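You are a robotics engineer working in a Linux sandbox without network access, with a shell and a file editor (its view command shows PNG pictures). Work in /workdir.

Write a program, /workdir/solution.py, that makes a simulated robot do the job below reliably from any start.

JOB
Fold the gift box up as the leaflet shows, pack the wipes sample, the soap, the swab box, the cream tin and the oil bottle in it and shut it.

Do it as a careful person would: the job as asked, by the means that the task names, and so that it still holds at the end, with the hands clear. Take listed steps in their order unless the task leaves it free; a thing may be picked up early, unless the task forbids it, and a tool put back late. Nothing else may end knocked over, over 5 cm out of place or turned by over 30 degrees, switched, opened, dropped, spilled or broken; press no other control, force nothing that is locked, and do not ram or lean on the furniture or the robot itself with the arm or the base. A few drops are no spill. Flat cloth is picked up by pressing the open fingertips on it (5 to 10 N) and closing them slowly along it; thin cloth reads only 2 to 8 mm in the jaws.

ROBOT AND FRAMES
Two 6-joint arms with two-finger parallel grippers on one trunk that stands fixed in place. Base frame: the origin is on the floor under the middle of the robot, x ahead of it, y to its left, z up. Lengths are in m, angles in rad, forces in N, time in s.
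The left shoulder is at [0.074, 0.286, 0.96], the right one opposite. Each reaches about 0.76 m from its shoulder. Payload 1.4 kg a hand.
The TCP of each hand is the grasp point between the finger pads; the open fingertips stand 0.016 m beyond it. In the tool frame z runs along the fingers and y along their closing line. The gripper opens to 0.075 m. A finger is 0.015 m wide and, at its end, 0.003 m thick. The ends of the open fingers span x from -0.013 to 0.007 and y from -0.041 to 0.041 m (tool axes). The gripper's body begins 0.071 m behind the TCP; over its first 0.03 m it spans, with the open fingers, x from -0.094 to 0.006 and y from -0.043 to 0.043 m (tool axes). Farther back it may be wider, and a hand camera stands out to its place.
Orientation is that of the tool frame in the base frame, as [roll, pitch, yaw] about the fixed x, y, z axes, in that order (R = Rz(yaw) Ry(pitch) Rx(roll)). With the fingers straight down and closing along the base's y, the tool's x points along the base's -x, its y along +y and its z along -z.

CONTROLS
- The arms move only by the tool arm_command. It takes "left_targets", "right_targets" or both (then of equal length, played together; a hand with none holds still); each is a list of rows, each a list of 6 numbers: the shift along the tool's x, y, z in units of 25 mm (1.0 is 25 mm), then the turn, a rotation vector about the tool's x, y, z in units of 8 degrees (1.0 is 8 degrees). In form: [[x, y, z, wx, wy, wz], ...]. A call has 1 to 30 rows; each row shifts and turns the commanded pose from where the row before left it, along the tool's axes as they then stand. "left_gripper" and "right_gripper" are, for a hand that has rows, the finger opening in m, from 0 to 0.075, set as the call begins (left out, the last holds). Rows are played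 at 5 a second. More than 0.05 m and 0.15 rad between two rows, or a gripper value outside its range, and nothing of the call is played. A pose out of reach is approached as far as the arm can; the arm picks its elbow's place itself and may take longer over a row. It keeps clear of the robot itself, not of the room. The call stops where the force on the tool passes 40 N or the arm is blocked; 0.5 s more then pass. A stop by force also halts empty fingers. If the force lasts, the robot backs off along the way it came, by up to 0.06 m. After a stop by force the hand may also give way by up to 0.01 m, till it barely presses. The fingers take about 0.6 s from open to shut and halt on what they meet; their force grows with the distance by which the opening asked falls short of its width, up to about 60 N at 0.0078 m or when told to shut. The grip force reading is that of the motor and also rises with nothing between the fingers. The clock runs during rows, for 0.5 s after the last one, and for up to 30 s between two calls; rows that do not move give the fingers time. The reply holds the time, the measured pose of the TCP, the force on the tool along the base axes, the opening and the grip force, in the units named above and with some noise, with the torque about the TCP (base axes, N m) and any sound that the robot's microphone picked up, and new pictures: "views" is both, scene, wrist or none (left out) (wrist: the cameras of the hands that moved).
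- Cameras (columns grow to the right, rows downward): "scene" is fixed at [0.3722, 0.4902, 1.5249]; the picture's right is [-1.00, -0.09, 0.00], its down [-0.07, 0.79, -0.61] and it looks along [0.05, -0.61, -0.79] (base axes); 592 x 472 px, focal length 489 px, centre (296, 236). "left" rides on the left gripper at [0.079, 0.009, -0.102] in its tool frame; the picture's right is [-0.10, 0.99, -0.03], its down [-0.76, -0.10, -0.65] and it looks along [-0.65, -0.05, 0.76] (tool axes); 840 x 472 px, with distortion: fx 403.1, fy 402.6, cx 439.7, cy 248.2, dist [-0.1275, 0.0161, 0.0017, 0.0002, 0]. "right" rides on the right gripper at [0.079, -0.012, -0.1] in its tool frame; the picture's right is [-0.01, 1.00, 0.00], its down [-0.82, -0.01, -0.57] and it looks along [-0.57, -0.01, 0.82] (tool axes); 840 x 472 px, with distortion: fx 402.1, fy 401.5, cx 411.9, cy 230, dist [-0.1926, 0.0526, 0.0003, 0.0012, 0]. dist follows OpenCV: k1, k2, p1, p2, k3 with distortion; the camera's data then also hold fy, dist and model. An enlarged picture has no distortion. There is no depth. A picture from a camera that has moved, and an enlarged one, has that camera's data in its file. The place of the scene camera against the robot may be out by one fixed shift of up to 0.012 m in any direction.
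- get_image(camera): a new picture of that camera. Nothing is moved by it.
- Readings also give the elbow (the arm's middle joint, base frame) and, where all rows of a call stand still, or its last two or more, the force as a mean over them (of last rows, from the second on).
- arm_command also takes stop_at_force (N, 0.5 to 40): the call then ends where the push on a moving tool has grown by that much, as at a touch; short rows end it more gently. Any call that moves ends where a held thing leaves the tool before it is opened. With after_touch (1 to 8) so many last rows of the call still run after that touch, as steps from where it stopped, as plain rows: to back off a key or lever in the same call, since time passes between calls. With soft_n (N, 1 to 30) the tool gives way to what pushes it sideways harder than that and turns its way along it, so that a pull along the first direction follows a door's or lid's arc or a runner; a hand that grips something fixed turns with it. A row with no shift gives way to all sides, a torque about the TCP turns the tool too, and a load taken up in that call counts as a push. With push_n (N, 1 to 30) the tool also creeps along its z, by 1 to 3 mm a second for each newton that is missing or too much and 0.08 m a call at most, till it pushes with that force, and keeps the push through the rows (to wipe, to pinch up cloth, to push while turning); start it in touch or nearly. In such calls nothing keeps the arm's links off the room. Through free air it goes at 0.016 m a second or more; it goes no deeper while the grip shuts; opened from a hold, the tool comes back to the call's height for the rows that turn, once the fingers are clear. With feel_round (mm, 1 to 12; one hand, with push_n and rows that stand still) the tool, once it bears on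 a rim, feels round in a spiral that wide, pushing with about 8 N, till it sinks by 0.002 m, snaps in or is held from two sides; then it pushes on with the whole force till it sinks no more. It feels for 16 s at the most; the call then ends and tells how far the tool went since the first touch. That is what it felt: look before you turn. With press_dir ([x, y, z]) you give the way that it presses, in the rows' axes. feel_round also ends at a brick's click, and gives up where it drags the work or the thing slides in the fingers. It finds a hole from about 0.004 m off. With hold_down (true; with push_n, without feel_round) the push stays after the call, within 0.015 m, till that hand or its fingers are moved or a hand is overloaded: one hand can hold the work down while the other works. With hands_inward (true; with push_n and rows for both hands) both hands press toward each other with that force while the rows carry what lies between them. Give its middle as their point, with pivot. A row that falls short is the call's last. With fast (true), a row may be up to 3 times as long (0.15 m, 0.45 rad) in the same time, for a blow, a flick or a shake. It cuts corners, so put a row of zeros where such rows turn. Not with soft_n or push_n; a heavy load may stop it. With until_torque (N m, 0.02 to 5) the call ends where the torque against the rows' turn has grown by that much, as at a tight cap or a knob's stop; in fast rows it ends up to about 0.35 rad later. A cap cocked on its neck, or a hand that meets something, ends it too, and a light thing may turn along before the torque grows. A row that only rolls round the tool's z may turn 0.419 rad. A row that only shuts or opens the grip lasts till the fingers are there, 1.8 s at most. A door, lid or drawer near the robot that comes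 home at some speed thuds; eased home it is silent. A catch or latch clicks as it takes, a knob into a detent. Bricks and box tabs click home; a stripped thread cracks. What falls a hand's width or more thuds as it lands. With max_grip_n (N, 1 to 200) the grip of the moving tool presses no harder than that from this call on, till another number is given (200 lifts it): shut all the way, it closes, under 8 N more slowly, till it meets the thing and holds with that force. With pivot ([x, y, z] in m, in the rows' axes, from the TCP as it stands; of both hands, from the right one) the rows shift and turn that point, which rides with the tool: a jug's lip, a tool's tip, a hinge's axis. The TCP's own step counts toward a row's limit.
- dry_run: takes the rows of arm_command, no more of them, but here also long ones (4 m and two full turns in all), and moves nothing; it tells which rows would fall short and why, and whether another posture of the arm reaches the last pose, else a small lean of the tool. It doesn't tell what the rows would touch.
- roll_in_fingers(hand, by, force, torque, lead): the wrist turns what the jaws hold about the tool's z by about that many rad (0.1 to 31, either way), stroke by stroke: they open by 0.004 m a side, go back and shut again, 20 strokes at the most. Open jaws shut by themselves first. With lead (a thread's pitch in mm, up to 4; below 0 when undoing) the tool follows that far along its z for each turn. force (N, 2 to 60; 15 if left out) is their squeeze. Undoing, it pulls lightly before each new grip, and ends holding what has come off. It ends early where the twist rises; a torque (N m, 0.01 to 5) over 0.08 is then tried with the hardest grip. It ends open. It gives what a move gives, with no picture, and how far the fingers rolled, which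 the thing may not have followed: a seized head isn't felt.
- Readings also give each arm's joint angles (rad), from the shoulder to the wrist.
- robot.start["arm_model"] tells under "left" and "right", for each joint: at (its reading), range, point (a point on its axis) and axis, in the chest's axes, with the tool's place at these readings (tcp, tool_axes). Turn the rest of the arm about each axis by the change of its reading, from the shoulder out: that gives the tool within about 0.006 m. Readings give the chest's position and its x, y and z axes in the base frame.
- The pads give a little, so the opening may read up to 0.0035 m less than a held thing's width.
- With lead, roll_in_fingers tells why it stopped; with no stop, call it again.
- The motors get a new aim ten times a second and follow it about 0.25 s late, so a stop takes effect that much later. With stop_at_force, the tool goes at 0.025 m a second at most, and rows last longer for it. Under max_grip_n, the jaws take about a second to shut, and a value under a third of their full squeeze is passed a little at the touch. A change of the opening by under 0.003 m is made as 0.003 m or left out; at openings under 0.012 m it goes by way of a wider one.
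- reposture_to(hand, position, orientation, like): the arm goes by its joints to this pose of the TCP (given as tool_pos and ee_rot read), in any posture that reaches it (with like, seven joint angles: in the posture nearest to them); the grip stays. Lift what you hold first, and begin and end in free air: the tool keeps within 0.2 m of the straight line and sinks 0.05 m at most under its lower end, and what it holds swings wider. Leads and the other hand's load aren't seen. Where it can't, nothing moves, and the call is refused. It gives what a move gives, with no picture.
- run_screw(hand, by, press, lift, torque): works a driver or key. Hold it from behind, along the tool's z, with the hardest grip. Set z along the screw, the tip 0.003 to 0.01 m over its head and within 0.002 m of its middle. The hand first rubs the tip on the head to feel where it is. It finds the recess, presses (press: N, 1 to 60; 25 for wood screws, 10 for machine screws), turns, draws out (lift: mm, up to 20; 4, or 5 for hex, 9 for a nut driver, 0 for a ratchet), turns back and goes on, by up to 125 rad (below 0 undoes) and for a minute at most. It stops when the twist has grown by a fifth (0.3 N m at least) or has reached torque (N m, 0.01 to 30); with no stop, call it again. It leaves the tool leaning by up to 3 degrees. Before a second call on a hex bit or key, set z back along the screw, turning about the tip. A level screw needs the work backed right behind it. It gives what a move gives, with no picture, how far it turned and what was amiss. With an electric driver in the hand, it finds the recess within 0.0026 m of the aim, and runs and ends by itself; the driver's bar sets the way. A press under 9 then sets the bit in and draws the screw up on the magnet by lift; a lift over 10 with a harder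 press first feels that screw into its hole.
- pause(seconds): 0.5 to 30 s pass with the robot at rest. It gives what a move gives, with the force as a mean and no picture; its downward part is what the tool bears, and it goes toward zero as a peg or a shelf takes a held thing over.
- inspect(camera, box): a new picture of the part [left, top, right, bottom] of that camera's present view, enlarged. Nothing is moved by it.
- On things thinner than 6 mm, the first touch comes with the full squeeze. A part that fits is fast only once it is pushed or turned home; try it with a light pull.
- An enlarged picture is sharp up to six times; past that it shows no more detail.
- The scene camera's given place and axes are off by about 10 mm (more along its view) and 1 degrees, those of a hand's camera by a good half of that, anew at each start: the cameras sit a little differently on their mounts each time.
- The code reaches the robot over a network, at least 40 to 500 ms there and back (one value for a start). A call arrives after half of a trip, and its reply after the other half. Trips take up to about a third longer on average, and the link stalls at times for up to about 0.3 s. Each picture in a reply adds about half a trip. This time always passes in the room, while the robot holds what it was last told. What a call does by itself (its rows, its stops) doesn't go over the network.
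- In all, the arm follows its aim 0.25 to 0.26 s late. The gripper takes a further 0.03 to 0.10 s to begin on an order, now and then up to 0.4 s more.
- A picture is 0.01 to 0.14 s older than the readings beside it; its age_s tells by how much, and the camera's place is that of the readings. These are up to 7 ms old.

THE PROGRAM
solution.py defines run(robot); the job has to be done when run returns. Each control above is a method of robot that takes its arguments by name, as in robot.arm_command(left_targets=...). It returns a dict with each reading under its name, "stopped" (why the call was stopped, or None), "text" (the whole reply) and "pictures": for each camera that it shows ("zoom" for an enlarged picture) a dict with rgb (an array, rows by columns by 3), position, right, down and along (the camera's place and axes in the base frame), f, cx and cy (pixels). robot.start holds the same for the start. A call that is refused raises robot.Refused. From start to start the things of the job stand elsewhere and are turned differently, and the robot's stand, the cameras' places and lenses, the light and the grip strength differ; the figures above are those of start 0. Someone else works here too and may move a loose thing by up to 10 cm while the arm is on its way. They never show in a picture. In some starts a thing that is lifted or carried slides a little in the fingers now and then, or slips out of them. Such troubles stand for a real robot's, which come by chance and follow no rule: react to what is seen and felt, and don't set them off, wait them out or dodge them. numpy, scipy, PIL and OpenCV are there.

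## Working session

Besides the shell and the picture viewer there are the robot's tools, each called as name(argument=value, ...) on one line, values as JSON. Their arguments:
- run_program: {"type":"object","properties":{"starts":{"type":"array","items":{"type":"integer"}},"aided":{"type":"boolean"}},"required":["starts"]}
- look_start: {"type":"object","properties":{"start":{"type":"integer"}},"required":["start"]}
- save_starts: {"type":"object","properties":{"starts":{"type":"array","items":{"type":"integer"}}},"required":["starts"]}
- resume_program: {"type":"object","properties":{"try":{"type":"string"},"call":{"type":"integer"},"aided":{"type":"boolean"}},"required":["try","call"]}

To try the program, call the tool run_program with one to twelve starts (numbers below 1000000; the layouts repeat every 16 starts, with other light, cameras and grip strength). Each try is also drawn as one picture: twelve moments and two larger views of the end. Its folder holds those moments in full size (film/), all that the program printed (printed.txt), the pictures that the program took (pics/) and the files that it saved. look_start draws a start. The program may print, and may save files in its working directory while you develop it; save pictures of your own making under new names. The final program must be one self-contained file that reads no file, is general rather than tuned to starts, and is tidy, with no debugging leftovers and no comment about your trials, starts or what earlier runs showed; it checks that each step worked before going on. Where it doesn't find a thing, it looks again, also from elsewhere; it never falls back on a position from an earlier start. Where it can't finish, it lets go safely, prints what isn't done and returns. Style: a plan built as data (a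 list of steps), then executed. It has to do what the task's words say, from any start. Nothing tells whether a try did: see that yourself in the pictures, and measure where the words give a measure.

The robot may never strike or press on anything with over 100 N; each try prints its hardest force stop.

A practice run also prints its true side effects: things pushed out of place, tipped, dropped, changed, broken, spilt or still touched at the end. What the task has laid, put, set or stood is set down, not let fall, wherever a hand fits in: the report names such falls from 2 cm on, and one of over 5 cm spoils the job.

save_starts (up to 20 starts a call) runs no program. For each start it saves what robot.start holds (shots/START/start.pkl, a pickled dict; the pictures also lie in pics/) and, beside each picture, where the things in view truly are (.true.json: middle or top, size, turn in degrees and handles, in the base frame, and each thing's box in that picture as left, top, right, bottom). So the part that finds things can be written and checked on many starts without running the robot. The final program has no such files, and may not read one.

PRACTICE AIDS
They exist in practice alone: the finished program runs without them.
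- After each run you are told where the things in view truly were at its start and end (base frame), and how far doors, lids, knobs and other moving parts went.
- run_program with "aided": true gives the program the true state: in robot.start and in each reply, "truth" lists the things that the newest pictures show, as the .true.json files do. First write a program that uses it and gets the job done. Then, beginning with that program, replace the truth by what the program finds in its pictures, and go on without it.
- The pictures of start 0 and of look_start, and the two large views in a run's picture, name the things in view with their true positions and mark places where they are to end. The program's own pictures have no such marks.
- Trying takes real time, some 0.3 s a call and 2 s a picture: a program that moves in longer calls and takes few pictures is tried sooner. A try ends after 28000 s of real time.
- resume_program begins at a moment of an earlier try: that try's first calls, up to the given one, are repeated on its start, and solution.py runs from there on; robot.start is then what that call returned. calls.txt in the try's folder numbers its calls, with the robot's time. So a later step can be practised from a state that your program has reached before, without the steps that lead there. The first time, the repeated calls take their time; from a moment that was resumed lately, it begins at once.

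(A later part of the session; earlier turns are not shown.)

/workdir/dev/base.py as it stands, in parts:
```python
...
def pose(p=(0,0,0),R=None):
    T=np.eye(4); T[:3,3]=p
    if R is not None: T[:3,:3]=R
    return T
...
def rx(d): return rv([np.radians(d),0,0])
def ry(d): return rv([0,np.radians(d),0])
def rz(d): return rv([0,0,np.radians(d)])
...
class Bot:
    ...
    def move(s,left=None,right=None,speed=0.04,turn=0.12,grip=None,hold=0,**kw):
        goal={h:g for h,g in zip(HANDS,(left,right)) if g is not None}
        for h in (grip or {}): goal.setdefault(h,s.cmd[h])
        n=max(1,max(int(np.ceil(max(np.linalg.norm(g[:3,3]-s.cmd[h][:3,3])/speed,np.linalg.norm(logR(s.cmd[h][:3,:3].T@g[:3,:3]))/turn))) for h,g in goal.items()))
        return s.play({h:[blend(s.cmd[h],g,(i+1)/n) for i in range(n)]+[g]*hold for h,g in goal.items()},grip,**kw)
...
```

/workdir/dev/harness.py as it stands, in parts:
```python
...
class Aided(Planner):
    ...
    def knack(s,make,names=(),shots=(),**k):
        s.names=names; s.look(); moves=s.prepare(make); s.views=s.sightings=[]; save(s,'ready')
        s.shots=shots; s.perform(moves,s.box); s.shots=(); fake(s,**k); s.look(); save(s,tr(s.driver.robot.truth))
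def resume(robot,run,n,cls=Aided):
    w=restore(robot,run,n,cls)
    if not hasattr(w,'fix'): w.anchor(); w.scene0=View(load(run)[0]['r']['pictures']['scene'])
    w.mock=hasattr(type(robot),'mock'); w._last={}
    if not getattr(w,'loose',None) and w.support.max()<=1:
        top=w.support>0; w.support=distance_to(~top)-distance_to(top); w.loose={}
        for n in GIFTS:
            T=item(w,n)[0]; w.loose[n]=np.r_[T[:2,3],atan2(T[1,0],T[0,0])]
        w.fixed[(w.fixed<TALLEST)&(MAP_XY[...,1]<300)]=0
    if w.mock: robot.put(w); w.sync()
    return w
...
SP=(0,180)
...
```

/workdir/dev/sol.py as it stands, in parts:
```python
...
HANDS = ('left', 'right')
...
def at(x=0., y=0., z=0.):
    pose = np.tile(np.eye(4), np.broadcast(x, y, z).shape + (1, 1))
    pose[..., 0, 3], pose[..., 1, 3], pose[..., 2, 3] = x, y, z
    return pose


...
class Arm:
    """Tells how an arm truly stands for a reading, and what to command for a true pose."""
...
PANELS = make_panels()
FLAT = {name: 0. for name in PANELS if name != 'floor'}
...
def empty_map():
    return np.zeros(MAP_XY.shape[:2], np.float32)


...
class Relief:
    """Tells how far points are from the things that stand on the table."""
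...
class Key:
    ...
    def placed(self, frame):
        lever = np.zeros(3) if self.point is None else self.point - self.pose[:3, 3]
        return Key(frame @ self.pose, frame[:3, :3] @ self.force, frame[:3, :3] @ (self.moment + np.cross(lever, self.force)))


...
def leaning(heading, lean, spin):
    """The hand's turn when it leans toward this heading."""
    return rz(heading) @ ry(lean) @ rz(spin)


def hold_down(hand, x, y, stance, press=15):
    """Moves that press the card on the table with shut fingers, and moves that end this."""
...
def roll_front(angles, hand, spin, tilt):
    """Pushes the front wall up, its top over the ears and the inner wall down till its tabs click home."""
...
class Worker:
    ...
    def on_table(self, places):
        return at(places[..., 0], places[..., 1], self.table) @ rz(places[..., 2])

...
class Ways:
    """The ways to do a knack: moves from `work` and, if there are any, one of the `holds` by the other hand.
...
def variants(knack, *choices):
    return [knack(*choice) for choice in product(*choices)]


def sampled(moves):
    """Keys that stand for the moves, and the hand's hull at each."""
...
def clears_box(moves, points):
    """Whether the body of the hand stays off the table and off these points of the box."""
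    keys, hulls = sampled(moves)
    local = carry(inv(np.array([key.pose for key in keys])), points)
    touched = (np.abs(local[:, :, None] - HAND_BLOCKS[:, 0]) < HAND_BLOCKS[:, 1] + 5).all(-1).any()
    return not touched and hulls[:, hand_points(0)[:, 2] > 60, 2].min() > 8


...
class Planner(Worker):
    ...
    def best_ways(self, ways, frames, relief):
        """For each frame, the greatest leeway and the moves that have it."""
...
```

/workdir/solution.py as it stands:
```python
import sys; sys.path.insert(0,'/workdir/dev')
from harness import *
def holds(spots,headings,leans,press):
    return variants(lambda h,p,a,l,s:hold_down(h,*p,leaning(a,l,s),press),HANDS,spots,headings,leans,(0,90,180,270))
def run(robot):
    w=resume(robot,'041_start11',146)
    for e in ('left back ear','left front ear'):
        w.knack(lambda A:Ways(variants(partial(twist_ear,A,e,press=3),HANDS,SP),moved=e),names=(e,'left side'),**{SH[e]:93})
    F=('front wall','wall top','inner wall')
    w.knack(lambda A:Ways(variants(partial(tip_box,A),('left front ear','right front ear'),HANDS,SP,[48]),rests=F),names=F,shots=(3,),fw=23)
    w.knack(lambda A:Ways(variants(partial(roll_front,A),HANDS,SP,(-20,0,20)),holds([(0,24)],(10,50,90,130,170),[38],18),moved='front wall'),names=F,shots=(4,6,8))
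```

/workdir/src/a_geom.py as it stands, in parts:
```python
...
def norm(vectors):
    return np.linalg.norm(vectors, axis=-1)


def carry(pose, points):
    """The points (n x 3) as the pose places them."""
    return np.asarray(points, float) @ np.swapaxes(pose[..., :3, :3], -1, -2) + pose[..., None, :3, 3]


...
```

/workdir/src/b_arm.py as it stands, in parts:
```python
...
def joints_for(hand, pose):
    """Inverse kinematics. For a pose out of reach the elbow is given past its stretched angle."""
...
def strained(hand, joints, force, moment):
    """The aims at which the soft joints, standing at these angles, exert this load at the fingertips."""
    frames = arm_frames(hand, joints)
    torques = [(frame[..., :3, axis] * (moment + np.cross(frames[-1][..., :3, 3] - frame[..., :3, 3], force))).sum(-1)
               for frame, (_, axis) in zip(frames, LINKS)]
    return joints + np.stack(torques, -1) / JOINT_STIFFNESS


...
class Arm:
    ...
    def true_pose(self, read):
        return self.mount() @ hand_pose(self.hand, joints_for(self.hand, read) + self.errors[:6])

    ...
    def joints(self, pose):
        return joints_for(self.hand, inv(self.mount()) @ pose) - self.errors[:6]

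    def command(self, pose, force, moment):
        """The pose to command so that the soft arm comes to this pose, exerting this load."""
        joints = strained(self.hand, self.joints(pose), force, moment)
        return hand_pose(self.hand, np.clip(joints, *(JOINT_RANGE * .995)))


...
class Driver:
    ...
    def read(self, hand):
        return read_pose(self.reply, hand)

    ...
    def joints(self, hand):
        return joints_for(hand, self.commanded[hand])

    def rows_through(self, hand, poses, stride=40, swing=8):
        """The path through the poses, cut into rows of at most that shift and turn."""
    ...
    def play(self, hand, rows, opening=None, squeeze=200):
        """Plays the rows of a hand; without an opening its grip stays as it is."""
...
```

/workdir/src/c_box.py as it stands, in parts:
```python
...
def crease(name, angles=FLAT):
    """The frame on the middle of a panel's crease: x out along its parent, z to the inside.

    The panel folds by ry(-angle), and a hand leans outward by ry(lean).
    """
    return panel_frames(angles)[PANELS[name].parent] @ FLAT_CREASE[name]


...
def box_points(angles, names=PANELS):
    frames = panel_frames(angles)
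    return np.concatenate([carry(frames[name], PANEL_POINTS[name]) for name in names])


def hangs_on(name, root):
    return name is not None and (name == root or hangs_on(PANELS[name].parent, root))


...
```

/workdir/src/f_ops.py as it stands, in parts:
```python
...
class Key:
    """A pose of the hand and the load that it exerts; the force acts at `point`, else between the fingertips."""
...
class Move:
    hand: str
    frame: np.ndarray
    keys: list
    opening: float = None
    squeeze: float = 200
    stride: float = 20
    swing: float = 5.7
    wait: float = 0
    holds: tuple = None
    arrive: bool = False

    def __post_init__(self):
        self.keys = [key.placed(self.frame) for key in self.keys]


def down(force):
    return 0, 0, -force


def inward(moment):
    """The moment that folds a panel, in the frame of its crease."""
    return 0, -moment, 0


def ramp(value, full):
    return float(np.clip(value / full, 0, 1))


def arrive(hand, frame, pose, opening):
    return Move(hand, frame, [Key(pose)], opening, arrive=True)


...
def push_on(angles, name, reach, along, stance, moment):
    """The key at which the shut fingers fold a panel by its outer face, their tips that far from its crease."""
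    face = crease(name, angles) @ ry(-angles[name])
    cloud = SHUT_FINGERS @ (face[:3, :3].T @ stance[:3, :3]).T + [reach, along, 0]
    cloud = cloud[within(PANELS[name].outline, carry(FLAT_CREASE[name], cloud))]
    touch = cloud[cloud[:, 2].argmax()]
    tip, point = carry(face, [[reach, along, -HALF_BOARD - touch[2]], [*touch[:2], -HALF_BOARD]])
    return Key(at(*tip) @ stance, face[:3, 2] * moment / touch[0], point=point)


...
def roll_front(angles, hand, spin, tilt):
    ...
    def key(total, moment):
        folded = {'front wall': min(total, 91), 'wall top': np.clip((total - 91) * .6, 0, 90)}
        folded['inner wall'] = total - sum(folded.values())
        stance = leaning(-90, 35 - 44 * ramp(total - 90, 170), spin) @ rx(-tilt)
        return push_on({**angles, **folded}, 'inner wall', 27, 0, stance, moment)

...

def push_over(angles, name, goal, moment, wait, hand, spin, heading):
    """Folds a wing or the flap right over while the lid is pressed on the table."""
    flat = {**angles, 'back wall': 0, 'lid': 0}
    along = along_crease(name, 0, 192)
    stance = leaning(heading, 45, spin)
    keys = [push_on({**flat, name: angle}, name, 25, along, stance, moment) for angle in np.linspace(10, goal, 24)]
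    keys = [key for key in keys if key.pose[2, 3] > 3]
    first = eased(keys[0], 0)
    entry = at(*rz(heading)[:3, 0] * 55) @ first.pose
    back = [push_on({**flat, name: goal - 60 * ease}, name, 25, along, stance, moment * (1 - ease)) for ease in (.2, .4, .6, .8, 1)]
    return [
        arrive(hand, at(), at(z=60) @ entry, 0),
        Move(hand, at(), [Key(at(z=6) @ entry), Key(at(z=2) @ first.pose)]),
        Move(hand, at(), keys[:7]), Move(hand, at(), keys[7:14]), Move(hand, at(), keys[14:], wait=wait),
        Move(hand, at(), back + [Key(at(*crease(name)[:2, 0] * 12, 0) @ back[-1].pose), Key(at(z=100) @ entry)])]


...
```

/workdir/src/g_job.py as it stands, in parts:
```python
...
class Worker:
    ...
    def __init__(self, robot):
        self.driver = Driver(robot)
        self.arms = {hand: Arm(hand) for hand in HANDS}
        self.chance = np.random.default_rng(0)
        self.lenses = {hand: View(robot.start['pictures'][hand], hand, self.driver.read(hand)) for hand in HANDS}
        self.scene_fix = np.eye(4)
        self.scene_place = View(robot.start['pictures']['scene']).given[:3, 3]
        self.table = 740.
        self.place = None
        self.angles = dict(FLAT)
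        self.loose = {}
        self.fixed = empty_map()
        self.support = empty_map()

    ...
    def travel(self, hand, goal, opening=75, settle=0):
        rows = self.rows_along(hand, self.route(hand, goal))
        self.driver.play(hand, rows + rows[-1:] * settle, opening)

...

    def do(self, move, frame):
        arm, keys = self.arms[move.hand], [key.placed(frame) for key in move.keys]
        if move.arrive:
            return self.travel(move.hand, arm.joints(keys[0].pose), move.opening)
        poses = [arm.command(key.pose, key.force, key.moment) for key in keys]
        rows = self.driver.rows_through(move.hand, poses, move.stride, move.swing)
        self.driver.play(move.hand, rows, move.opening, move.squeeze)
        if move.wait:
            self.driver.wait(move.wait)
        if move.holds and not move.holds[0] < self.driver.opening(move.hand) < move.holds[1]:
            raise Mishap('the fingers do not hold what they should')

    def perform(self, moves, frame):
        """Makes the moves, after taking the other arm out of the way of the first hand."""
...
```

```bash
cd /workdir && cat > dev/feas.py <<'E'
import sys; sys.path.insert(0,'/workdir/dev')
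from harness import *
XS=np.arange(240,520,30); YS=np.arange(0,420,50); AS=np.arange(-180,180,15)
PL=np.array(list(product(XS,YS,AS)),float)
def bare():
    w=object.__new__(Planner); w.arms={h:Arm(h) for h in HANDS}; w.table=735.; w.fixed=empty_map(); w.support=empty_map()+100; w.loose={}; return w
def region(w,ways,A):
    w.angles=A; return w.best_ways(ways,w.on_table(PL),Relief(w.table,w.fixed))[0].reshape(len(XS),len(YS),len(AS))
def head(): print(' '*14,' '.join(f'{v:3d}'[-3:] for v in AS))
def show(n,R,ymin=80,xmax=400,least=2): print(f'{n:14}',' '.join(f'{v:3d}' for v in (R>least)[XS<=xmax][:,YS>=ymin].sum((0,1))))
def xy(R):
    for i in range(len(XS))[::-1]: print(XS[i],' '.join(f'{R[i,j].max():3.0f}@{AS[R[i,j].argmax()]:<4d}' if R[i,j].max()>0 else '   .    ' for j in range(len(YS))[::-1]))
    print('   ',' '.join(f'{y:5d}   ' for y in YS[::-1]))
def holds(spots,headings,leans,press):
    return variants(lambda h,p,a,l,s:hold_down(h,*p,leaning(a,l,s),press),HANDS,spots,headings,leans,(0,90,180,270))
E
cat > /tmp/a.py <<'E'
import sys; sys.path.insert(0,'/workdir/dev')
from feas import *
w=bare(); head()
A=dict(FLAT); A['left side']=A['right side']=80; A.update({k:92 for k in A if 'ear' in k}); A['front wall']=23
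W=variants(partial(roll_front,A),HANDS,SP,(-20,0,20)); H=holds([(0,24)],(10,50,90,130,170),[38],18)
still=box_points(A,[n for n in PANELS if not hangs_on(n,'front wall')])
print([int(clears_box(m,still)) for m in W],[int(clears_box(h[0],still)) for h in H],len(sampled(W[0])[0]))
R=region(w,Ways(W,moved='front wall'),A); show('work',R); xy(R)
R=region(w,Ways(W,H,moved='front wall'),A); show('both',R); xy(R)
E
time python /tmp/a.py
```

```text
               180 165 150 135 120 105 -90 -75 -60 -45 -30 -15   0  15  30  45  60  75  90 105 120 135 150 165
[1, 1, 1, 1, 1, 1, 1, 1, 1, 1, 1, 1] [0, 0, 0, 0, 0, 0, 1, 1, 1, 1, 1, 1, 1, 0, 0, 1, 0, 0, 0, 0, 0, 0, 0, 0, 0, 0, 1, 1, 1, 1, 1, 1, 1, 0, 0, 1, 0, 0, 0, 0] 12
work             0   0   0   0   0   0   0   0   0   0   0   0   0   0   0   0   0   0   0   0   0   0   0   0
510    .        .        .        .        .        .        .        .        .    
480    .        .        .        .        .        .        .        .        .    
450    .        .        .        .        .        .        .        .        .    
420    .        .        .        .        .        .        .        .        .    
390    .        .        .        .        .        .        .        .        .    
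360    .        .        .        .        .        .        .        .        .    
330    .        .        .        .        .        .        .        .        .    
300    .        .        .        .        .        .        .        .        .    
270    .        .        .        .        .        .        .        .        .    
240    .        .        .        .        .        .        .        .        .    
      400      350      300      250      200      150      100       50        0   
both             0   0   0   0   0   0   0   0   0   0   0   0   0   0   0   0   0   0   0   0   0   0   0   0
510    .        .        .        .        .        .        .        .        .    
480    .        .        .        .        .        .        .        .        .    
450    .        .        .        .        .        .        .        .        .    
420    .        .        .        .        .        .        .        .        .    
390    .        .        .        .        .        .        .        .        .    
360    .        .        .        .        .        .        .        .        .    
330    .        .        .        .        .        .        .        .        .    
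300    .        .        .        .        .        .        .        .        .    
270    .        .        .        .        .        .        .        .        .    
240    .        .        .        .        .        .        .        .        .    
      400      350      300      250      200      150      100       50        0   
real	0m2.292s
user	0m2.177s
sys	0m0.157s
```

```bash
cd /workdir && cat > /tmp/a.py <<'E'
import sys; sys.path.insert(0,'/workdir/dev')
from feas import *
w=bare()
A=dict(FLAT); A['left side']=A['right side']=80; A.update({k:92 for k in A if 'ear' in k}); A['front wall']=23
m=roll_front(A,'left',0,0); B=w.on_table(np.array([380,150,180.]))
for k in [k for mv in m for k in mv.keys][::2]:
    kk=k.placed(B); q=joints_for('left',kk.pose); print(k.pose[:3,3],np.array(k.force),np.array(k.moment),q,strained('left',q,kk.force,kk.moment)-q)
E
time python /tmp/a.py
```

```text
[   0.  -198.4   62.7] [0. 0. 0.] [0. 0. 0.] [ 22.8  43.2   2.7  59.3 -31.9  27.2] [0. 0. 0. 0. 0. 0.]
[   0.  -148.8   17.7] [0. 0. 0.] [0. 0. 0.] [ 15.9  45.2  11.4  44.3 -33.5  19.1] [0. 0. 0. 0. 0. 0.]
[   0.  -136.9   33.9] [-0.   0.5  0.7] [-11.5  -4.4   2.8] [ 14.1  42.1  12.5  45.1 -33.8  17. ] [-0.1 -0.2 -0.   0.4 -0.7 -0.2]
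[   0.  -118.9   58.5] [-0.   2.   1.6] [-35.3  -9.8  12. ] [ 11.4  37.6  13.5  46.8 -34.2  13.8] [-0.5 -0.3 -0.   1.  -2.3 -0.7]
[ -0.  -99.7  72. ] [-0.   4.2  1.9] [ -2.2 -11.1  24.9] [  8.5  34.8  14.6  46.5 -34.6  10.3] [-1.1 -0.4 -0.   1.3 -4.4 -1.3]
[ -0.  -81.4  78.5] [-0.   4.4  0.8] [-4.7 -4.6 26.3] [  5.6  33.1  15.6  45.2 -34.8   6.9] [-1.1 -0.1  0.   0.7 -4.  -1.2]
[ -0.  -61.1  80.5] [-0.   5.6 -1. ] [-9.6  5.9 33.5] [  1.4  31.3  16.8  42.8 -32.4   1.6] [-1.4  0.3  0.2 -0.1 -4.1 -1.2]
[ -0.  -50.   77.9] [-0.   9.3 -5.4] [-22.6  32.2  55.8] [ -2.6  30.1  17.2  41.3 -27.2  -2.9] [-2.4  1.3  0.6 -1.6 -5.5 -1.7]
[ -0.  -40.5  71.6] [-0.   7.7 -9.1] [-28.3  54.8  45.9] [ -6.4  30.1  17.1  40.2 -21.9  -6.9] [-2.   2.2  1.1 -2.7 -3.1 -1.1]
[ -0.  -33.8  62.4] [ -0.    4.1 -11.2] [-29.6  66.9  24.4] [ -9.9  31.   16.6  39.4 -16.6 -10.3] [-1.   2.7  1.5 -2.7  0.1 -0.2]
[ -0.  -30.7  52.6] [ -0.    0.  -14.3] [34.9 85.5  0. ] [-12.7  32.5  15.7  39.2 -11.4 -13. ] [-0.   3.6  2.1 -2.6  3.5  0.8]
[ -0.  -30.7  42.5] [  0.   -4.8 -13.3] [ 31.6  79.7 -29. ] [-15.1  34.3  14.7  39.3  -6.3 -15.2] [ 1.2  3.6  2.4 -1.1  6.8  1.8]
[ -0.  -33.8  33. ] [  0.   -9.  -10.7] [ 26.1  64.  -53.7] [-17.1  36.3  13.5  39.8  -1.3 -17.1] [2.3 3.2 2.4 0.8 9.5 2.6]
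[ -0.  -39.8  25. ] [  0.  -11.8  -6.8] [ 19.  41. -71.] [-18.6  38.3  12.3  40.6   3.6 -18.6] [ 3.   2.4  2.2  2.9 11.3  3.3]
[ -0.  -47.9  20.6] [  0.  -13.2  -2.3] [ 10.9  13.9 -79. ] [-19.7  40.   11.   42.1   8.5 -20. ] [ 3.4  1.3  1.9  4.7 12.2  3.6]
[ -0.  -53.8  19.2] [   0.  -751.1   52.5] [19848.6  -315.1 -4506.5] [-18.9  39.9  11.7  41.4   8.5 -19.1] [193.   22.5  75.5 279.6 608.5 214.9]
[ -0.  -53.8  19.2] [   0.  -375.5   26.3] [ 9924.3  -157.6 -2253.2] [-18.9  39.9  11.7  41.4   8.5 -19.1] [ 96.5  11.2  37.8 139.8 304.2 107.4]
[ -0.  -45.8  19.2] [0. 0. 0.] [0. 0. 0.] [-20.   40.3  10.8  42.    8.5 -20.3] [0. 0. 0. 0. 0. 0.]
[ -0.  -73.8  89.2] [0. 0. 0.] [0. 0. 0.] [-16.   30.6   8.7  53.2   8.6 -16.2] [0. 0. 0. 0. 0. 0.]
real	0m0.574s
user	0m0.604s
sys	0m0.053s
```

```bash
cd /workdir && sed -i 's|face\[:3, 2\] \* moment / touch\[0\]|face[:3, 2] * moment / max(touch[0], .8 * reach)|; s|35 - 44 \* ramp|35 - 48 * ramp|' src/f_ops.py && dev/build && cat > /tmp/a.py <<'E'
import sys; sys.path.insert(0,'/workdir/dev')
from feas import *
w=bare(); head()
A=dict(FLAT); A['left side']=A['right side']=80; A.update({k:92 for k in A if 'ear' in k}); A['front wall']=23
W=variants(partial(roll_front,A),HANDS,SP,(-20,0,20)); H=holds([(0,24)],(50,90,130),[38],18)
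R=region(w,Ways(W,moved='front wall'),A); show('work',R)
R=region(w,Ways(W,H,moved='front wall'),A); show('both',R); xy(R)
A.update({'front wall':90,'wall top':90,'inner wall':90,'back wall':17})
W=variants(partial(push_over,A,'left wing',160,170,20),HANDS,SP,(90,135,180)); H=holds([(0,150)],(0,-45,-90,45),[25],16)
R=region(w,Ways(W,H,moved='back wall'),A); show('left wing',R); xy(R)
W=variants(partial(push_over,A,'flap',172,330,20),HANDS,SP,(60,90,120)); H=holds([(0,172)],(0,-45,-90,-135,180),[30],20)
R=region(w,Ways(W,H,moved='back wall'),A); show('flap',R); xy(R)
E
time python /tmp/a.py;  time timeout 300 python dev/mock.py 11
```

```text
               180 165 150 135 120 105 -90 -75 -60 -45 -30 -15   0  15  30  45  60  75  90 105 120 135 150 165
work            34  29  21   9   4   0   0   0   0   0   8  13  22  21  17  14   6   0   0   0   6  12  17  26
both            24  22  10   0   0   0   0   0   0   0   0   1   3   5   6   4   0   0   0   0   0   5  10  19
510    .        .        .        .      11@-180  15@-180  15@-180  15@-180  10@15  
480    .        .        .       6@-180  15@-180  15@-180  15@-180  15@-180  15@-180
450    .        .        .      13@-180  15@-180  15@-180  15@-180  15@-180  15@-180
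420    .        .       5@-180  15@-180  15@-180  15@-180  15@-180  15@-180  15@-180
390    .        .      11@-180  15@-180  15@-180  15@-180  15@-180  15@-180  15@-180
360    .        .      15@-180  15@-180  15@-180  15@-180  15@-180  15@-180  15@-180
330    .       5@-180  15@-165  15@165   15@165   15@165   15@15    15@15    15@15  
300    .       3@-165   9@-180  12@-180  12@-180  13@-180  13@-180  13@-180  12@-180
270    .       2@-180   3@-165   3@-180   3@-180    .        .        .        .    
240    .        .        .        .        .        .        .        .        .    
      400      350      300      250      200      150      100       50        0   
left wing       29   6   0   0   0   0   3   9   5   4   1   0   0   0   0   0   0   0   0   0  14  27  35  35
510  15@120   15@90    15@90    15@90    15@90    15@90    15@90    15@90    15@90  
480  15@120   15@105   15@105   15@105   15@105   15@105   15@105   15@105   15@105 
450  15@120   15@105   15@105   15@105   15@105   15@105   15@105   15@105   15@105 
420  15@135   15@135   15@120   15@120   15@120   15@120   15@135   15@135   15@135 
390  15@135   15@120   15@120   15@120   15@120   15@120   15@120   15@135   15@-60 
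360  15@150   15@150   15@150   15@150   15@150   15@150   15@150   15@150   15@-75 
330  15@150   15@150   15@150   15@150   15@-180  15@-180  15@-180  15@-180  15@-75 
300  15@150   15@150   15@-180  15@-180  15@-180  15@-180  15@-180  15@-180  15@-180
270   9@165   15@-180  15@-180  15@-180  15@-180  15@-180  15@-180  15@-180  15@-180
240  10@-180  10@-180  10@-180  10@-180  12@-165  15@-75   15@-165  15@-90   15@-90 
      400      350      300      250      200      150      100       50        0   
flap            34  42  36   9   0   0   0   0   0   0   2   3   3   1   0   0   0   0   0   0   0   0   0  19
510  10@165   10@165   10@150   10@150   10@165   10@150   10@150    9@165    9@165 
480  10@165   10@165   10@-180  10@-180  10@165   10@165   10@150   10@150    9@15  
450  10@165   10@-180  10@-180  10@-180  10@-180  10@165   10@165   10@150   10@150 
420  10@165   10@-180  10@165   10@-180  10@-180  10@165   10@165   10@165    9@0   
390  10@165   10@-180  10@-180  10@-180  10@-180  10@-180  10@-180  10@-180  10@-165
360  10@-180  10@-180  10@-180  10@-180  10@-180  10@-180  10@-180  10@-180  10@0   
330  10@-180  10@-165  10@-180  10@-180  10@-180  10@-165  10@-180  10@0     10@-180
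300  10@-165  10@-180  10@-165  10@-180  10@-180  10@-180  10@-165  10@-180  10@-180
270  10@-165  10@-165  10@-165  10@-165  10@-165  10@-165  10@-165  10@-165  10@-165
240  10@-165  10@-165  10@-150  10@-150  10@-150  10@-150  10@-135  10@-30   10@-30 
      400      350      300      250      200      150      100       50        0   
ok 43 calls 159 s
slide left [358.6 173.6  -2.5] -> [398.6 173.6] -3 1s
ck 151 ready t 11.200000000000001
ck 158 box [354 173 733] -3 ls=80 lbe=7 rs=81 rfe=92 rbe=94 t 42.79999999999999
ck 158 ready t 42.79999999999999
ck 166 box [354 173 733] -3 ls=80 lbe=7 rs=81 rfe=92 rbe=94 t 79.2
ck 166 ready t 79.2
ck 174 box [354 173 733] -3 ls=80 lbe=7 rs=81 rfe=92 rbe=94 t 105.2
slide left [398.6 173.6  -2.5] -> [378.6 133.6] 7 1s
ck 180 ready t 122.20000000000002
ck 193 box [354 173 733] -3 ls=80 lbe=7 rs=81 rfe=92 rbe=94 t 159.00000000000003
real	0m5.420s
user	0m5.069s
sys	0m0.298s

real	0m4.760s
user	0m4.150s
sys	0m0.642s
```

resume_program(try="041_start11", call=146, aided=true)

```text
start 11: the program ran to its end; ended at 589 s after 68 calls; force stops 0; side effects: gift inner is still touched; picture: runs/042_start11/film.png
truly, at the start (base frame, m): gift box middle [0.465, 0.118, 0.733], turned 4.0 degrees; wipes sample middle [0.37, -0.156, 0.742], turned -147.0 degrees; gift box inside top [0.465, 0.12, 0.734], turned 4.0 degrees; soap middle [0.539, -0.197, 0.741], turned 61.0 degrees; swab box middle [0.269, -0.135, 0.74], turned -178.0 degrees; cream tin middle [0.5, -0.087, 0.74], turned 157.0 degrees; oil bottle middle [0.271, 0.061, 0.74], turned -46.0 degrees; gift box left side middle [0.322, 0.107, 0.733], turned to -0.0 degrees (shut 90.0, open 0.0); gift box left front ear middle [0.329, 0.018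, 0.733], turned to -0.0 degrees (shut 90.0, open 0.0); gift box left back ear middle [0.315, 0.193, 0.733], turned to 0.0 degrees (shut 90.0, open 0.0); gift box front wall middle [0.472, 0.031, 0.733], turned to -0.1 degrees (shut 90.0, open 0.0); gift box back wall middle [0.459, 0.204, 0.733], turned to -0.0 degrees (shut 90.0, open 0.0); gift box wall top middle [0.474, 0.006, 0.733], turned to 0.0 degrees (shut 90.0, open 0.0); gift box left lid wing middle [0.319, 0.278, 0.733], turned to 0.0 degrees (shut 90.0, open 0.0); gift box inner wall middle [0.476, -0.02, 0.733], turned to 0.0 degrees (shut 90.0, open 0.0); gift box lid middle [0.452, 0.286, 0.733], turned to 0.1 degrees (shut 90.0, open 0.0)
truly, at the end (base frame, m): gift box middle [0.371, 0.144, 0.733], turned 12.0 degrees; wipes sample middle [0.37, -0.156, 0.742], turned -147.0 degrees; gift box inside top [0.371, 0.146, 0.734], turned 12.0 degrees; soap middle [0.539, -0.197, 0.741], turned 61.0 degrees; swab box middle [0.269, -0.135, 0.74], turned -178.0 degrees; cream tin middle [0.5, -0.087, 0.74], turned 157.0 degrees; oil bottle middle [0.444, -0.236, 0.74], turned 0.0 degrees; gift box inner wall middle [0.388, 0.067, 0.798], turned to 1.3 degrees (shut 90.0, open 0.0); gift box wall top middle [0.39, 0.059, 0.774], turned to 52.3 degrees (shut 90.0, open 0.0); gift box back wall middle [0.353, 0.229, 0.733], turned to 0.0 degrees (shut 90.0, open 0.0); gift box front wall middle [0.388, 0.069, 0.752], turned to 56.8 degrees (shut 90.0, open 0.0); gift box left back ear middle [0.261, 0.18, 0.759], turned to 93.2 degrees (shut 90.0, open 0.0); gift box right back ear middle [0.456, 0.224, 0.759], turned to 93.4 degrees (shut 90.0, open 0.0); gift box lid middle [0.335, 0.308, 0.733],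 turned to -0.0 degrees (shut 90.0, open 0.0); gift box left front ear middle [0.289, 0.064, 0.76], turned to 91.0 degrees (shut 90.0, open 0.0); gift box right front ear middle [0.479, 0.107, 0.76], turned to 92.2 degrees (shut 90.0, open 0.0)
truly, parts that move: gift box left side turns from 90 (shut) to 0 (open) degrees: -0 at the start, -0 to 88 on the way, 80.3 at the end; gift box left front ear turns from 90 (shut) to 0 (open) degrees: -0 at the start, -0.9 to 152.1 on the way, 91 at the end; gift box left back ear turns from 90 (shut) to 0 (open) degrees: 0 at the start, 0 to 155.8 on the way, 93.2 at the end; gift box front wall turns from 90 (shut) to 0 (open) degrees: -0.1 at the start, -0.1 to 101.7 on the way, 56.8 at the end; gift box back wall turns from 90 (shut) to 0 (open) degrees: -0 at the start, -0.7 to 0.2 on the way, 0 at the end; gift box wall top turns from 90 (shut) to 0 (open) degrees: 0 at the start, 0 to 75.3 on the way, 52.3 at the end; gift box left lid wing turns from 90 (shut) to 0 (open) degrees: 0 at the start, 0 to 0.5 on the way, 0.5 at the end; gift box inner wall turns from 90 (shut) to 0 (open) degrees: 0 at the start, 0 to 13.6 on the way, 1.3 at the end
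```

```bash
cd /workdir && dev/o
```

```text
== 042_start11
slide left [358.6 173.6 -2.5] -> [398.6 173.6] -3 2s
150 1 l d[0 1 2] 0deg F [0 0 -1] o30.3 g0 ls=80 lbe=7 rs=81 rfe=92 rbe=94 (354, 173, 733, -3, 0)
151 2 l d[0 1 0] 0deg F [0 0 0] o2.4 g25 rs=88
152 3 l d[-3 0 1] 1deg F [1 0 0] o2.4 g24 (391, 170, 733, -3, 0)
153 4 l d[-1 0 -5] 1deg F [-1 1 0] o30.4 g0 rs=81
ck 155 ready t 424.8
157 1 l d[0 1 0] 0deg F [1 0 -1] o26.4 g0
158 2 l d[0 1 0] 0deg F [0 0 0] o2.2 g35 (393, 170, 733, -3, 0)
160 3 l d[0 0 0] 1deg F [0 0 -5] o2.2 g35 lbe=156 (390, 162, 733, -5, 0)
161 4 l d[-1 1 0] 1deg F [0 0 0] o2.2 g36 lbe=96 (389, 164, 733, -5, 0)
162 5 l d[-3 2 -2] 0deg F [-1 0 1] o22.3 g0 lbe=94
ck 163 box [389 164 733] -5 ls=80 lbe=94 rs=81 rfe=92 rbe=93 t 457.2
ck 164 ready t 457.2
166 1 l d[0 -1 1] 0deg F [0 1 0] o26.2 g0
167 2 l d[-1 -1 0] 0deg F [0 0 -1] o2.2 g35
170 3 l d[0 5 1] 1deg F [0 0 -6] o2.2 g36 lfe=152 (383, 177, 733, 1, 0)
171 4 l d[1 2 1] 1deg F [0 0 -7] o2.2 g35 lfe=93
172 5 l d[-1 1 -2] 0deg F [-1 0 0] o22.3 g0 lfe=91
ck 173 box [382 176 733] 1 ls=80 lfe=91 lbe=93 rs=81 rfe=92 rbe=93 t 494.9
slide left [386.6 176.9 1.3] -> [406.6 176.9] 1 1s
176 1 l d[2 1 4] 0deg F [-1 1 0] o30.3 g0
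177 2 l d[0 1 1] 0deg F [0 0 -1] o2.4 g24 rs=88
178 3 l d[-2 0 1] 0deg F [2 0 -1] o2.4 g25 (400, 175, 733, 1, 0)
179 4 l d[-2 0 -5] 1deg F [0 -1 0] o30.4 g0 rs=81
ck 180 ready t 508.0
182 1 r d[-1 3 4] 0deg F [0 0 0] o25.8 g0
183 2 r d[-1 1 3] 1deg F [1 1 0] o2.0 g57 ls=84 lfe=90
185 3 r d[-4 -1 -1] 1deg F [0 1 -10] o2.0 g57 fw=47 ls=78 lfe=81 rs=82 rfe=91 rbe=112 (390, 178, 780, 11, 47)
187 4 r d[1 2 3] 1deg F [1 3 0] o2.0 g57 fw=24 ls=85 lfe=78 rs=81 rbe=94 (388, 200, 733, 13, 0)
188 5 r d[0 0 -4] 0deg F [1 0 1] o21.9 g0 ls=80
ck 189 box [388 200 733] 13 fw=24 ls=80 lfe=78 lbe=93 rs=81 rfe=91 rbe=94 t 530.5
slide left [392.3 200.9 13.2] -> [372.3 140.9] 13 1s
193 1 l d[1 0 4] 0deg F [0 0 0] o30.4 g0
194 2 l d[0 1 1] 0deg F [0 0 0] o2.4 g25 rs=88
195 3 l d[3 2 0] 0deg F [-2 0 -2] o2.4 g24 (371, 144, 733, 12, 0)
196 4 l d[0 2 -4] 1deg F [0 0 1] o30.4 g0 rs=81
ck 197 ready t 552.4
200 1 r d[-1 0 2] 0deg F [0 0 0] o0.0 g43
202 3 l d[-1 5 -2] 1deg F [0 -2 -21] o0.0 g41
203 4 r d[-2 14 10] 3deg F [1 2 1] o0.0 g44 fw=90 wt=6 iw=5 lfe=90
205 5 r d[-4 22 -5] 4deg F [0 1 -6] o0.0 g44 fw=102 wt=44 iw=13 lfe=139 rs=73 rfe=145
206 6 r d[-1 11 14] 3deg F [4 -4 -17] o0.0 g44 wt=56 ls=73 lfe=143
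208 7 r d[-8 -89 1] 18deg F [-3 -2 -1] o0.0 g44 fw=34 wt=75 iw=3 ls=80 lfe=91 rs=81
210 8 r d[-9 -117 8] 23deg F [0 0 -1] o0.0 g44 fw=31 wt=54 iw=2
212 9 r d[-1 -1 -3] 1deg F [-2 -2 -1] o0.0 g44 fw=57 wt=52 rfe=92
213 10 l d[-2 1 -3] 1deg F [0 1 0] o0.0 g41
ck 214 box [371 144 733] 12 fw=57 wt=52 ls=80 lfe=91 lbe=93 rs=81 rfe=92 rbe=93 t 589.1
```

```bash
cd /workdir && cat > dev/zooms.py <<'E'
import sys,glob,cv2,numpy as np
run=sys.argv[1]; n=int(sys.argv[2]) if len(sys.argv)>2 else 4
fs=sorted(glob.glob(f'/workdir/runs/{run}*/pics/*zoom*.png'))[-n:]
ims=[cv2.imread(f) for f in fs]; W=520 if n>2 else 700
ims=[cv2.resize(i,(W,int(W*i.shape[0]/i.shape[1])),interpolation=cv2.INTER_AREA) for i in ims]; H=max(i.shape[0] for i in ims)
ims=[cv2.putText(np.pad(i,((0,H-i.shape[0]),(0,0),(0,0))),f.split('/')[-1],(5,15),0,.5,(0,255,255)) for i,f in zip(ims,fs)]
c=2 if n<=4 else 3
while len(ims)%c: ims.append(ims[0]*0)
cv2.imwrite('/tmp/z.png',np.vstack([np.hstack(ims[i:i+c]) for i in range(0,len(ims),c)]))
E
python dev/zooms.py 042 4; ls runs/042_start11/pics | tail -5
```

```text
254_zoom.png
258_zoom.json
258_zoom.png
261_zoom.json
261_zoom.png
```

View /tmp/z.png

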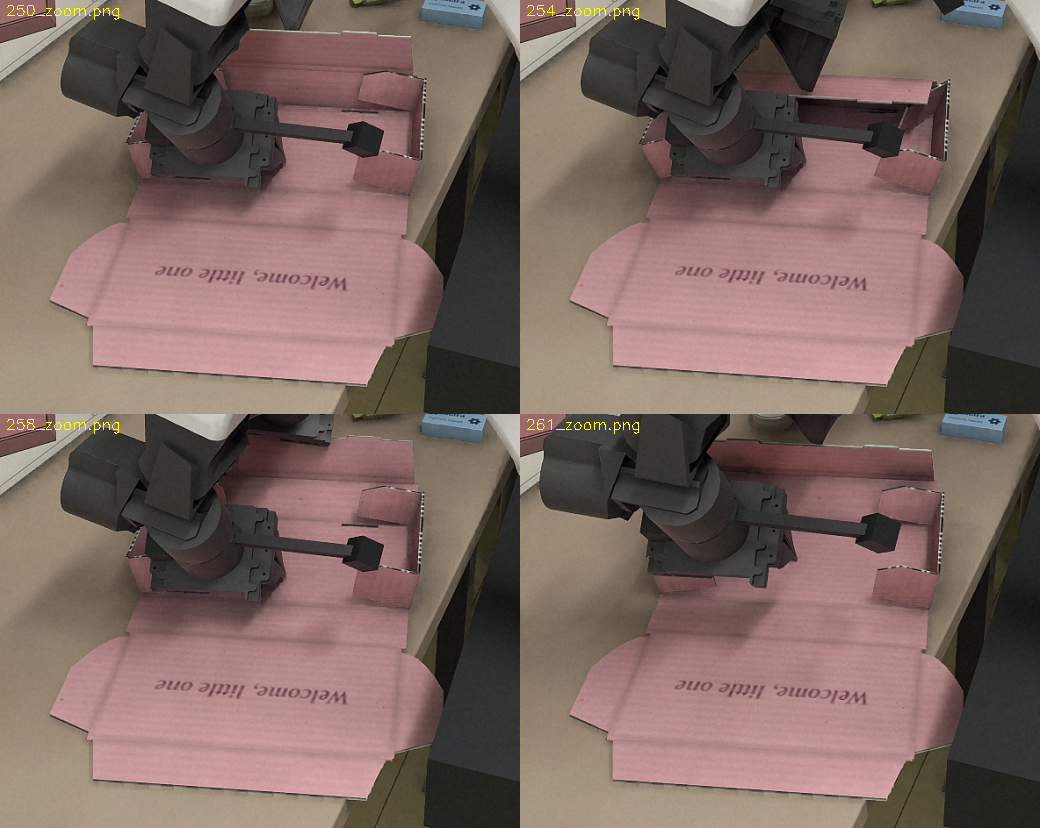

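```bash
cd /workdir
python - <<'E'
s=open('/workdir/src/f_ops.py').read()
s=s.replace("def push_over(",'''def tuck_front(angles, hand, spin, tilt):
    """Presses the inner wall down with one finger, then pinches it to the front wall till its tabs click home."""
    frame = crease('front wall')

    def key(wall, total, opening, lean, force=0, moment=0, off=0):
        top = min(total - wall, 90)
        tip = ry(-wall) @ at(45.1) @ ry(-top) @ at(6.8) @ ry(wall + top - total) @ [28, 0, -HALF_BOARD - off, 1]
        pose = at(*tip[:3]) @ ry(lean) @ at(opening / 2) @ rz(spin) @ rx(-tilt)
        return Key(pose, down(force), inward(moment), tip[:3] * [not moment, 1, 1])

    wall = angles['front wall']
    total = min(wall + angles['wall top'] + angles['inner wall'], 165)
    over = [key(wall + (78 - wall) * share, total + (165 - total) * share, 50, 28, 4 * share) for share in (0, .25, .5, .75, 1)]
    home = key(90, 270, 10, 0, 5, 250)
    return [
        arrive(hand, frame, key(wall, total, 50, 28, off=45).pose, 50),
        Move(hand, frame, [key(wall, total, 50, 28, off=12)]),
        Move(hand, frame, over, stride=6),
        Move(hand, frame, [key(84, 180, 50, 25, 6), key(85, 190, 50, 24, 8), key(86, 198, 50, 23, 9.5), key(87, 205, 50, 22, 10.5)], stride=6),
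        Move(hand, frame, [key(90, 215, 36, 20, 7, 250)] * 3, opening=36, squeeze=40),
        Move(hand, frame, [key(90, 243, 24, 12, 6, 250)] * 3, opening=22, squeeze=40),
        Move(hand, frame, [home] * 5, opening=0),
        Move(hand, frame, [Key(home.pose)] * 3 + [Key(at(z=55) @ home.pose)], opening=36)]


def push_over(''')
open('/workdir/src/f_ops.py','w').write(s)
E
dev/build; cat > solution.py <<'E'
import sys; sys.path.insert(0,'/workdir/dev')
from feas import *
def run(robot):
    w=resume(robot,'042_start11',214)
    F=('front wall','wall top','inner wall')
    w.knack(lambda A:Ways(variants(partial(tuck_front,A),HANDS,SP,(-15,0,15)),holds([(0,24)],(50,90,130),[38],15),moved='front wall'),names=F,shots=(5,6,7,8))
E
timeout 300 python dev/mock.py 11
```

```text
ok 11 calls 23 s
ck 214 ready t 589.1
ck 225 box [371 144 733] 12 fw=57 wt=52 ls=80 lfe=91 lbe=93 rs=81 rfe=92 rbe=93 t 23.400000000000002
```

resume_program(try="042_start11", call=214, aided=true)

```text
start 11: the program ran to its end; ended at 612 s after 17 calls; force stops 0; side effects: gift inner is still touched; picture: runs/043_start11/film.png
truly, at the start (base frame, m): gift box middle [0.465, 0.118, 0.733], turned 4.0 degrees; wipes sample middle [0.37, -0.156, 0.742], turned -147.0 degrees; gift box inside top [0.465, 0.12, 0.734], turned 4.0 degrees; soap middle [0.539, -0.197, 0.741], turned 61.0 degrees; swab box middle [0.269, -0.135, 0.74], turned -178.0 degrees; cream tin middle [0.5, -0.087, 0.74], turned 157.0 degrees; oil bottle middle [0.271, 0.061, 0.74], turned -46.0 degrees; gift box left side middle [0.322, 0.107, 0.733], turned to -0.0 degrees (shut 90.0, open 0.0); gift box left front ear middle [0.329, 0.018, 0.733], turned to -0.0 degrees (shut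 90.0, open 0.0); gift box left back ear middle [0.315, 0.193, 0.733], turned to 0.0 degrees (shut 90.0, open 0.0); gift box front wall middle [0.472, 0.031, 0.733], turned to -0.1 degrees (shut 90.0, open 0.0); gift box back wall middle [0.459, 0.204, 0.733], turned to -0.0 degrees (shut 90.0, open 0.0); gift box wall top middle [0.474, 0.006, 0.733], turned to 0.0 degrees (shut 90.0, open 0.0); gift box left lid wing middle [0.319, 0.278, 0.733], turned to 0.0 degrees (shut 90.0, open 0.0); gift box inner wall middle [0.476, -0.02, 0.733], turned to 0.0 degrees (shut 90.0, open 0.0); gift box lid middle [0.452, 0.286, 0.733], turned to 0.1 degrees (shut 90.0, open 0.0)
truly, at the end (base frame, m): gift box middle [0.368, 0.172, 0.733], turned 12.0 degrees; wipes sample middle [0.37, -0.156, 0.742], turned -147.0 degrees; gift box inside top [0.368, 0.173, 0.734], turned 12.0 degrees; soap middle [0.539, -0.197, 0.741], turned 61.0 degrees; swab box middle [0.269, -0.135, 0.74], turned -178.0 degrees; cream tin middle [0.5, -0.087, 0.74], turned 157.0 degrees; oil bottle middle [0.444, -0.236, 0.74], turned 0.0 degrees; gift box inner wall middle [0.385, 0.097, 0.797], turned to 1.1 degrees (shut 90.0, open 0.0); gift box wall top middle [0.387, 0.086, 0.774], turned to 57.1 degrees (shut 90.0, open 0.0); gift box front wall middle [0.385, 0.097, 0.752], turned to 56.9 degrees (shut 90.0, open 0.0); gift box back wall middle [0.35, 0.256, 0.733], turned to -0.0 degrees (shut 90.0, open 0.0); gift box left back ear middle [0.258, 0.208, 0.759], turned to 93.1 degrees (shut 90.0, open 0.0); gift box left front ear middle [0.286, 0.092, 0.76], turned to 90.9 degrees (shut 90.0, open 0.0); gift box right back ear middle [0.453, 0.251, 0.759], turned to 93.3 degrees (shut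 90.0, open 0.0); gift box right front ear middle [0.476, 0.134, 0.76], turned to 92.1 degrees (shut 90.0, open 0.0); gift box lid middle [0.332, 0.336, 0.733], turned to 0.0 degrees (shut 90.0, open 0.0)
truly, parts that move: gift box left side turns from 90 (shut) to 0 (open) degrees: -0 at the start, -0 to 91.8 on the way, 80.3 at the end; gift box left front ear turns from 90 (shut) to 0 (open) degrees: -0 at the start, -0.8 to 152.1 on the way, 90.9 at the end; gift box left back ear turns from 90 (shut) to 0 (open) degrees: 0 at the start, 0 to 155.8 on the way, 93.1 at the end; gift box front wall turns from 90 (shut) to 0 (open) degrees: -0.1 at the start, -0.1 to 101.7 on the way, 56.9 at the end; gift box back wall turns from 90 (shut) to 0 (open) degrees: -0 at the start, -0 to -0 on the way, -0 at the end; gift box wall top turns from 90 (shut) to 0 (open) degrees: 0 at the start, 0 to 90.7 on the way, 57.1 at the end; gift box left lid wing turns from 90 (shut) to 0 (open) degrees: 0 at the start, 0 to 0.5 on the way, 0.5 at the end; gift box inner wall turns from 90 (shut) to 0 (open) degrees: 0 at the start, 0 to 13.6 on the way, 1.1 at the end
```

```bash
cd /workdir && dev/o; python dev/zooms.py 043 4
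```

```text
== 043_start11
ck 215 ready t 589.1
217 1 r d[-3 0 2] 0deg F [1 1 0] o49.8 g0 fw=51 wt=53 iw=2 ls=80 lfe=91 lbe=93 rs=81 rfe=92 rbe=93 (373, 151, 733, 13, 0)
219 3 l d[0 4 -1] 1deg F [-1 -2 -18] o0.0 g41
220 4 r d[-2 -6 -1] 1deg F [3 2 -5] o50.0 g1 fw=72 wt=84 iw=4 lfe=95 rfe=94
221 5 r d[-3 3 6] 2deg F [2 2 -13] o50.2 g2 fw=91 wt=90 iw=5 ls=92 lfe=119 rfe=118
223 6 r d[-2 3 12] 2deg F [2 2 -12] o36.7 g1 rfe=117
225 7 r d[-1 9 21] 3deg F [3 3 -14] o25.2 g17 fw=90 lfe=117
227 8 r d[3 6 29] 2deg F [2 2 -15] o0.0 g44 wt=78 iw=1 ls=85 lfe=104 rfe=104
229 9 r d[-1 -10 -8] 2deg F [0 1 0] o35.9 g0 fw=76 wt=59 ls=80 lfe=91 rfe=92
230 10 l d[-2 1 -3] 1deg F [0 0 2] o0.0 g41 fw=57 wt=57 (368, 171, 733, 12, 0)
ck 231 box [368 171 733] 12 fw=57 wt=57 ls=80 lfe=91 lbe=93 rs=81 rfe=92 rbe=93 t 611.9
```

View /tmp/z.png

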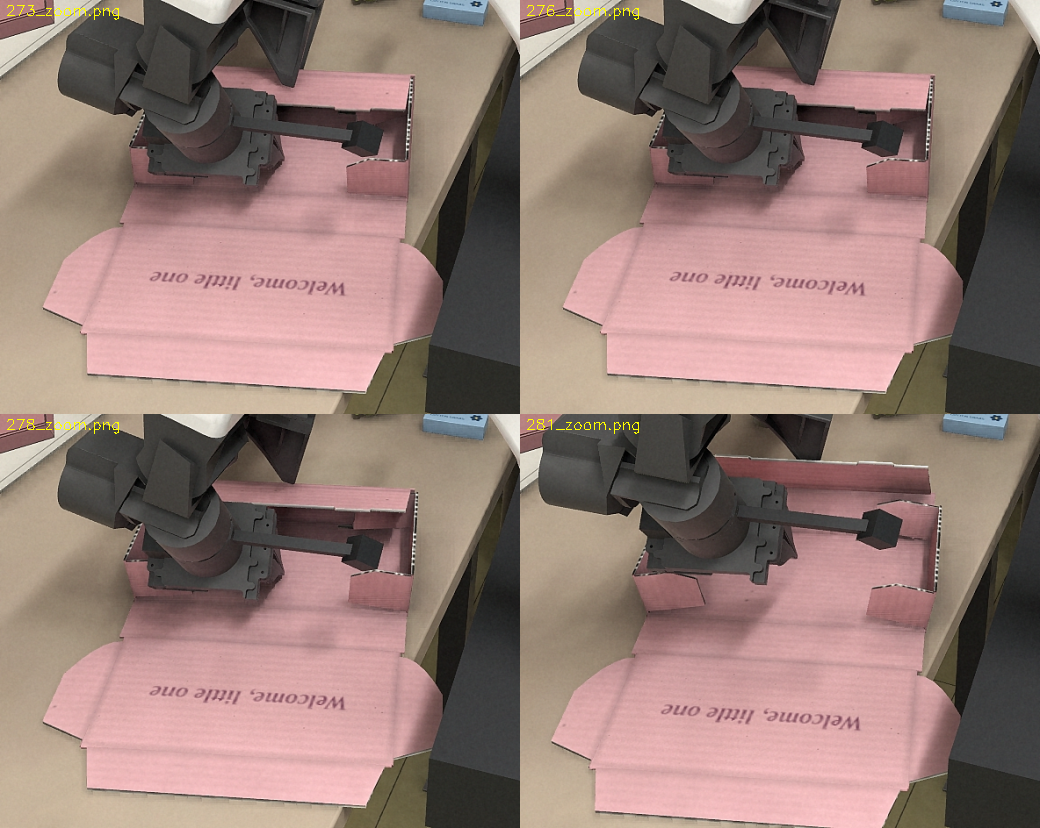

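```bash
cd /workdir
python - <<'E'
s=open('/workdir/src/f_ops.py').read()
a=s.index("    wall = angles['front wall']\n    total = min("); b=s.index("def push_over(")
s=s[:a]+'''    upright, home = key(85, 146, 44, 48).pose, key(90, 270, 10, 0, 5, 250)
    outer_tip = carry(upright @ rz(spin), [[22, 0, 0]])[0]
    raising = [Key(at(out) @ upright, (-5 * ramp(35 - out, 35), 0, 0), point=outer_tip + [out, 0, 0]) for out in (45, 35, 25, 15, 7, 0)]
    return [
        arrive(hand, frame, at(75, 0, 25) @ upright, 44),
        Move(hand, frame, [Key(at(65) @ upright)]),
        Move(hand, frame, raising, trims=2),
        Move(hand, frame, [key(87, 160, 44, 38, 2, 200), key(89, 172, 44, 29, 5, 230), key(91, 182, 44, 25, 7, 250)], stride=6, swing=4),
        Move(hand, frame, [key(91, 190, 44, 24, 9), key(91, 198, 44, 23, 10), key(91, 207, 44, 22, 11)], stride=3),
        Move(hand, frame, [key(90, 220, 33, 19, 9, 250)] * 3, opening=33, squeeze=40),
        Move(hand, frame, [key(90, 243, 24, 12, 7, 250)] * 3, opening=22, squeeze=40),
        Move(hand, frame, [home] * 5, opening=0),
        Move(hand, frame, [Key(home.pose)] * 3 + [Key(at(z=45) @ home.pose), Key(at(50, 0, 75) @ home.pose)], opening=36)]


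'''+s[b:]
s=s.replace("    arrive: bool = False\n","    trims: int = 0\n    arrive: bool = False\n")
open('/workdir/src/f_ops.py','w').write(s)
s=open('/workdir/src/g_job.py').read()
a=s.index("    def do(self"); b=s.index("        if move.wait:")
s=s[:a]+'''    def do(self, move, frame):
        hand, arm, keys = move.hand, self.arms[move.hand], [key.placed(frame) for key in move.keys]
        if move.arrive:
            self.trim[hand] = np.zeros(3)
            self.travel(hand, arm.joints(keys[0].pose), move.opening)
        else:
            self.follow(move, keys, move.opening)
        for _ in range(move.trims):
            lack = (keys[-1].pose - arm.true_pose(self.driver.read(hand)))[:3, 3]
            if norm(lack) > 1.5:
                self.trim[hand] += np.clip(lack, -8, 8)
                self.follow(move, keys[-1:] * 2, None)
'''+s[b:]
s=s.replace("    def do(self",'''    def follow(self, move, keys, opening):
        poses = [self.arms[move.hand].command(at(*self.trim[move.hand]) @ key.pose, key.force, key.moment) for key in keys]
        self.driver.play(move.hand, self.driver.rows_through(move.hand, poses, move.stride, move.swing), opening, move.squeeze)

    def do(self''')
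s=s.replace("        self.loose = {}\n","        self.loose = {}\n        self.trim = {}\n")
open('/workdir/src/g_job.py','w').write(s)
s=open('/workdir/dev/harness.py').read()
s=s.replace("w._last={}\n    if not getattr","w._last={}; w.trim={}\n    if not getattr")
open('/workdir/dev/harness.py','w').write(s)
E
dev/build; sed -i "s/'042_start11',214/'043_start11',231/; s/shots=(5,6,7,8)/shots=(4,6,8,9)/" solution.py; timeout 300 python dev/mock.py 11
```

```text
ok 15 calls 35 s
ck 231 ready t 611.9
ck 246 box [368 171 733] 12 fw=57 wt=57 ls=80 lfe=91 lbe=93 rs=81 rfe=92 rbe=93 t 35.199999999999996
```

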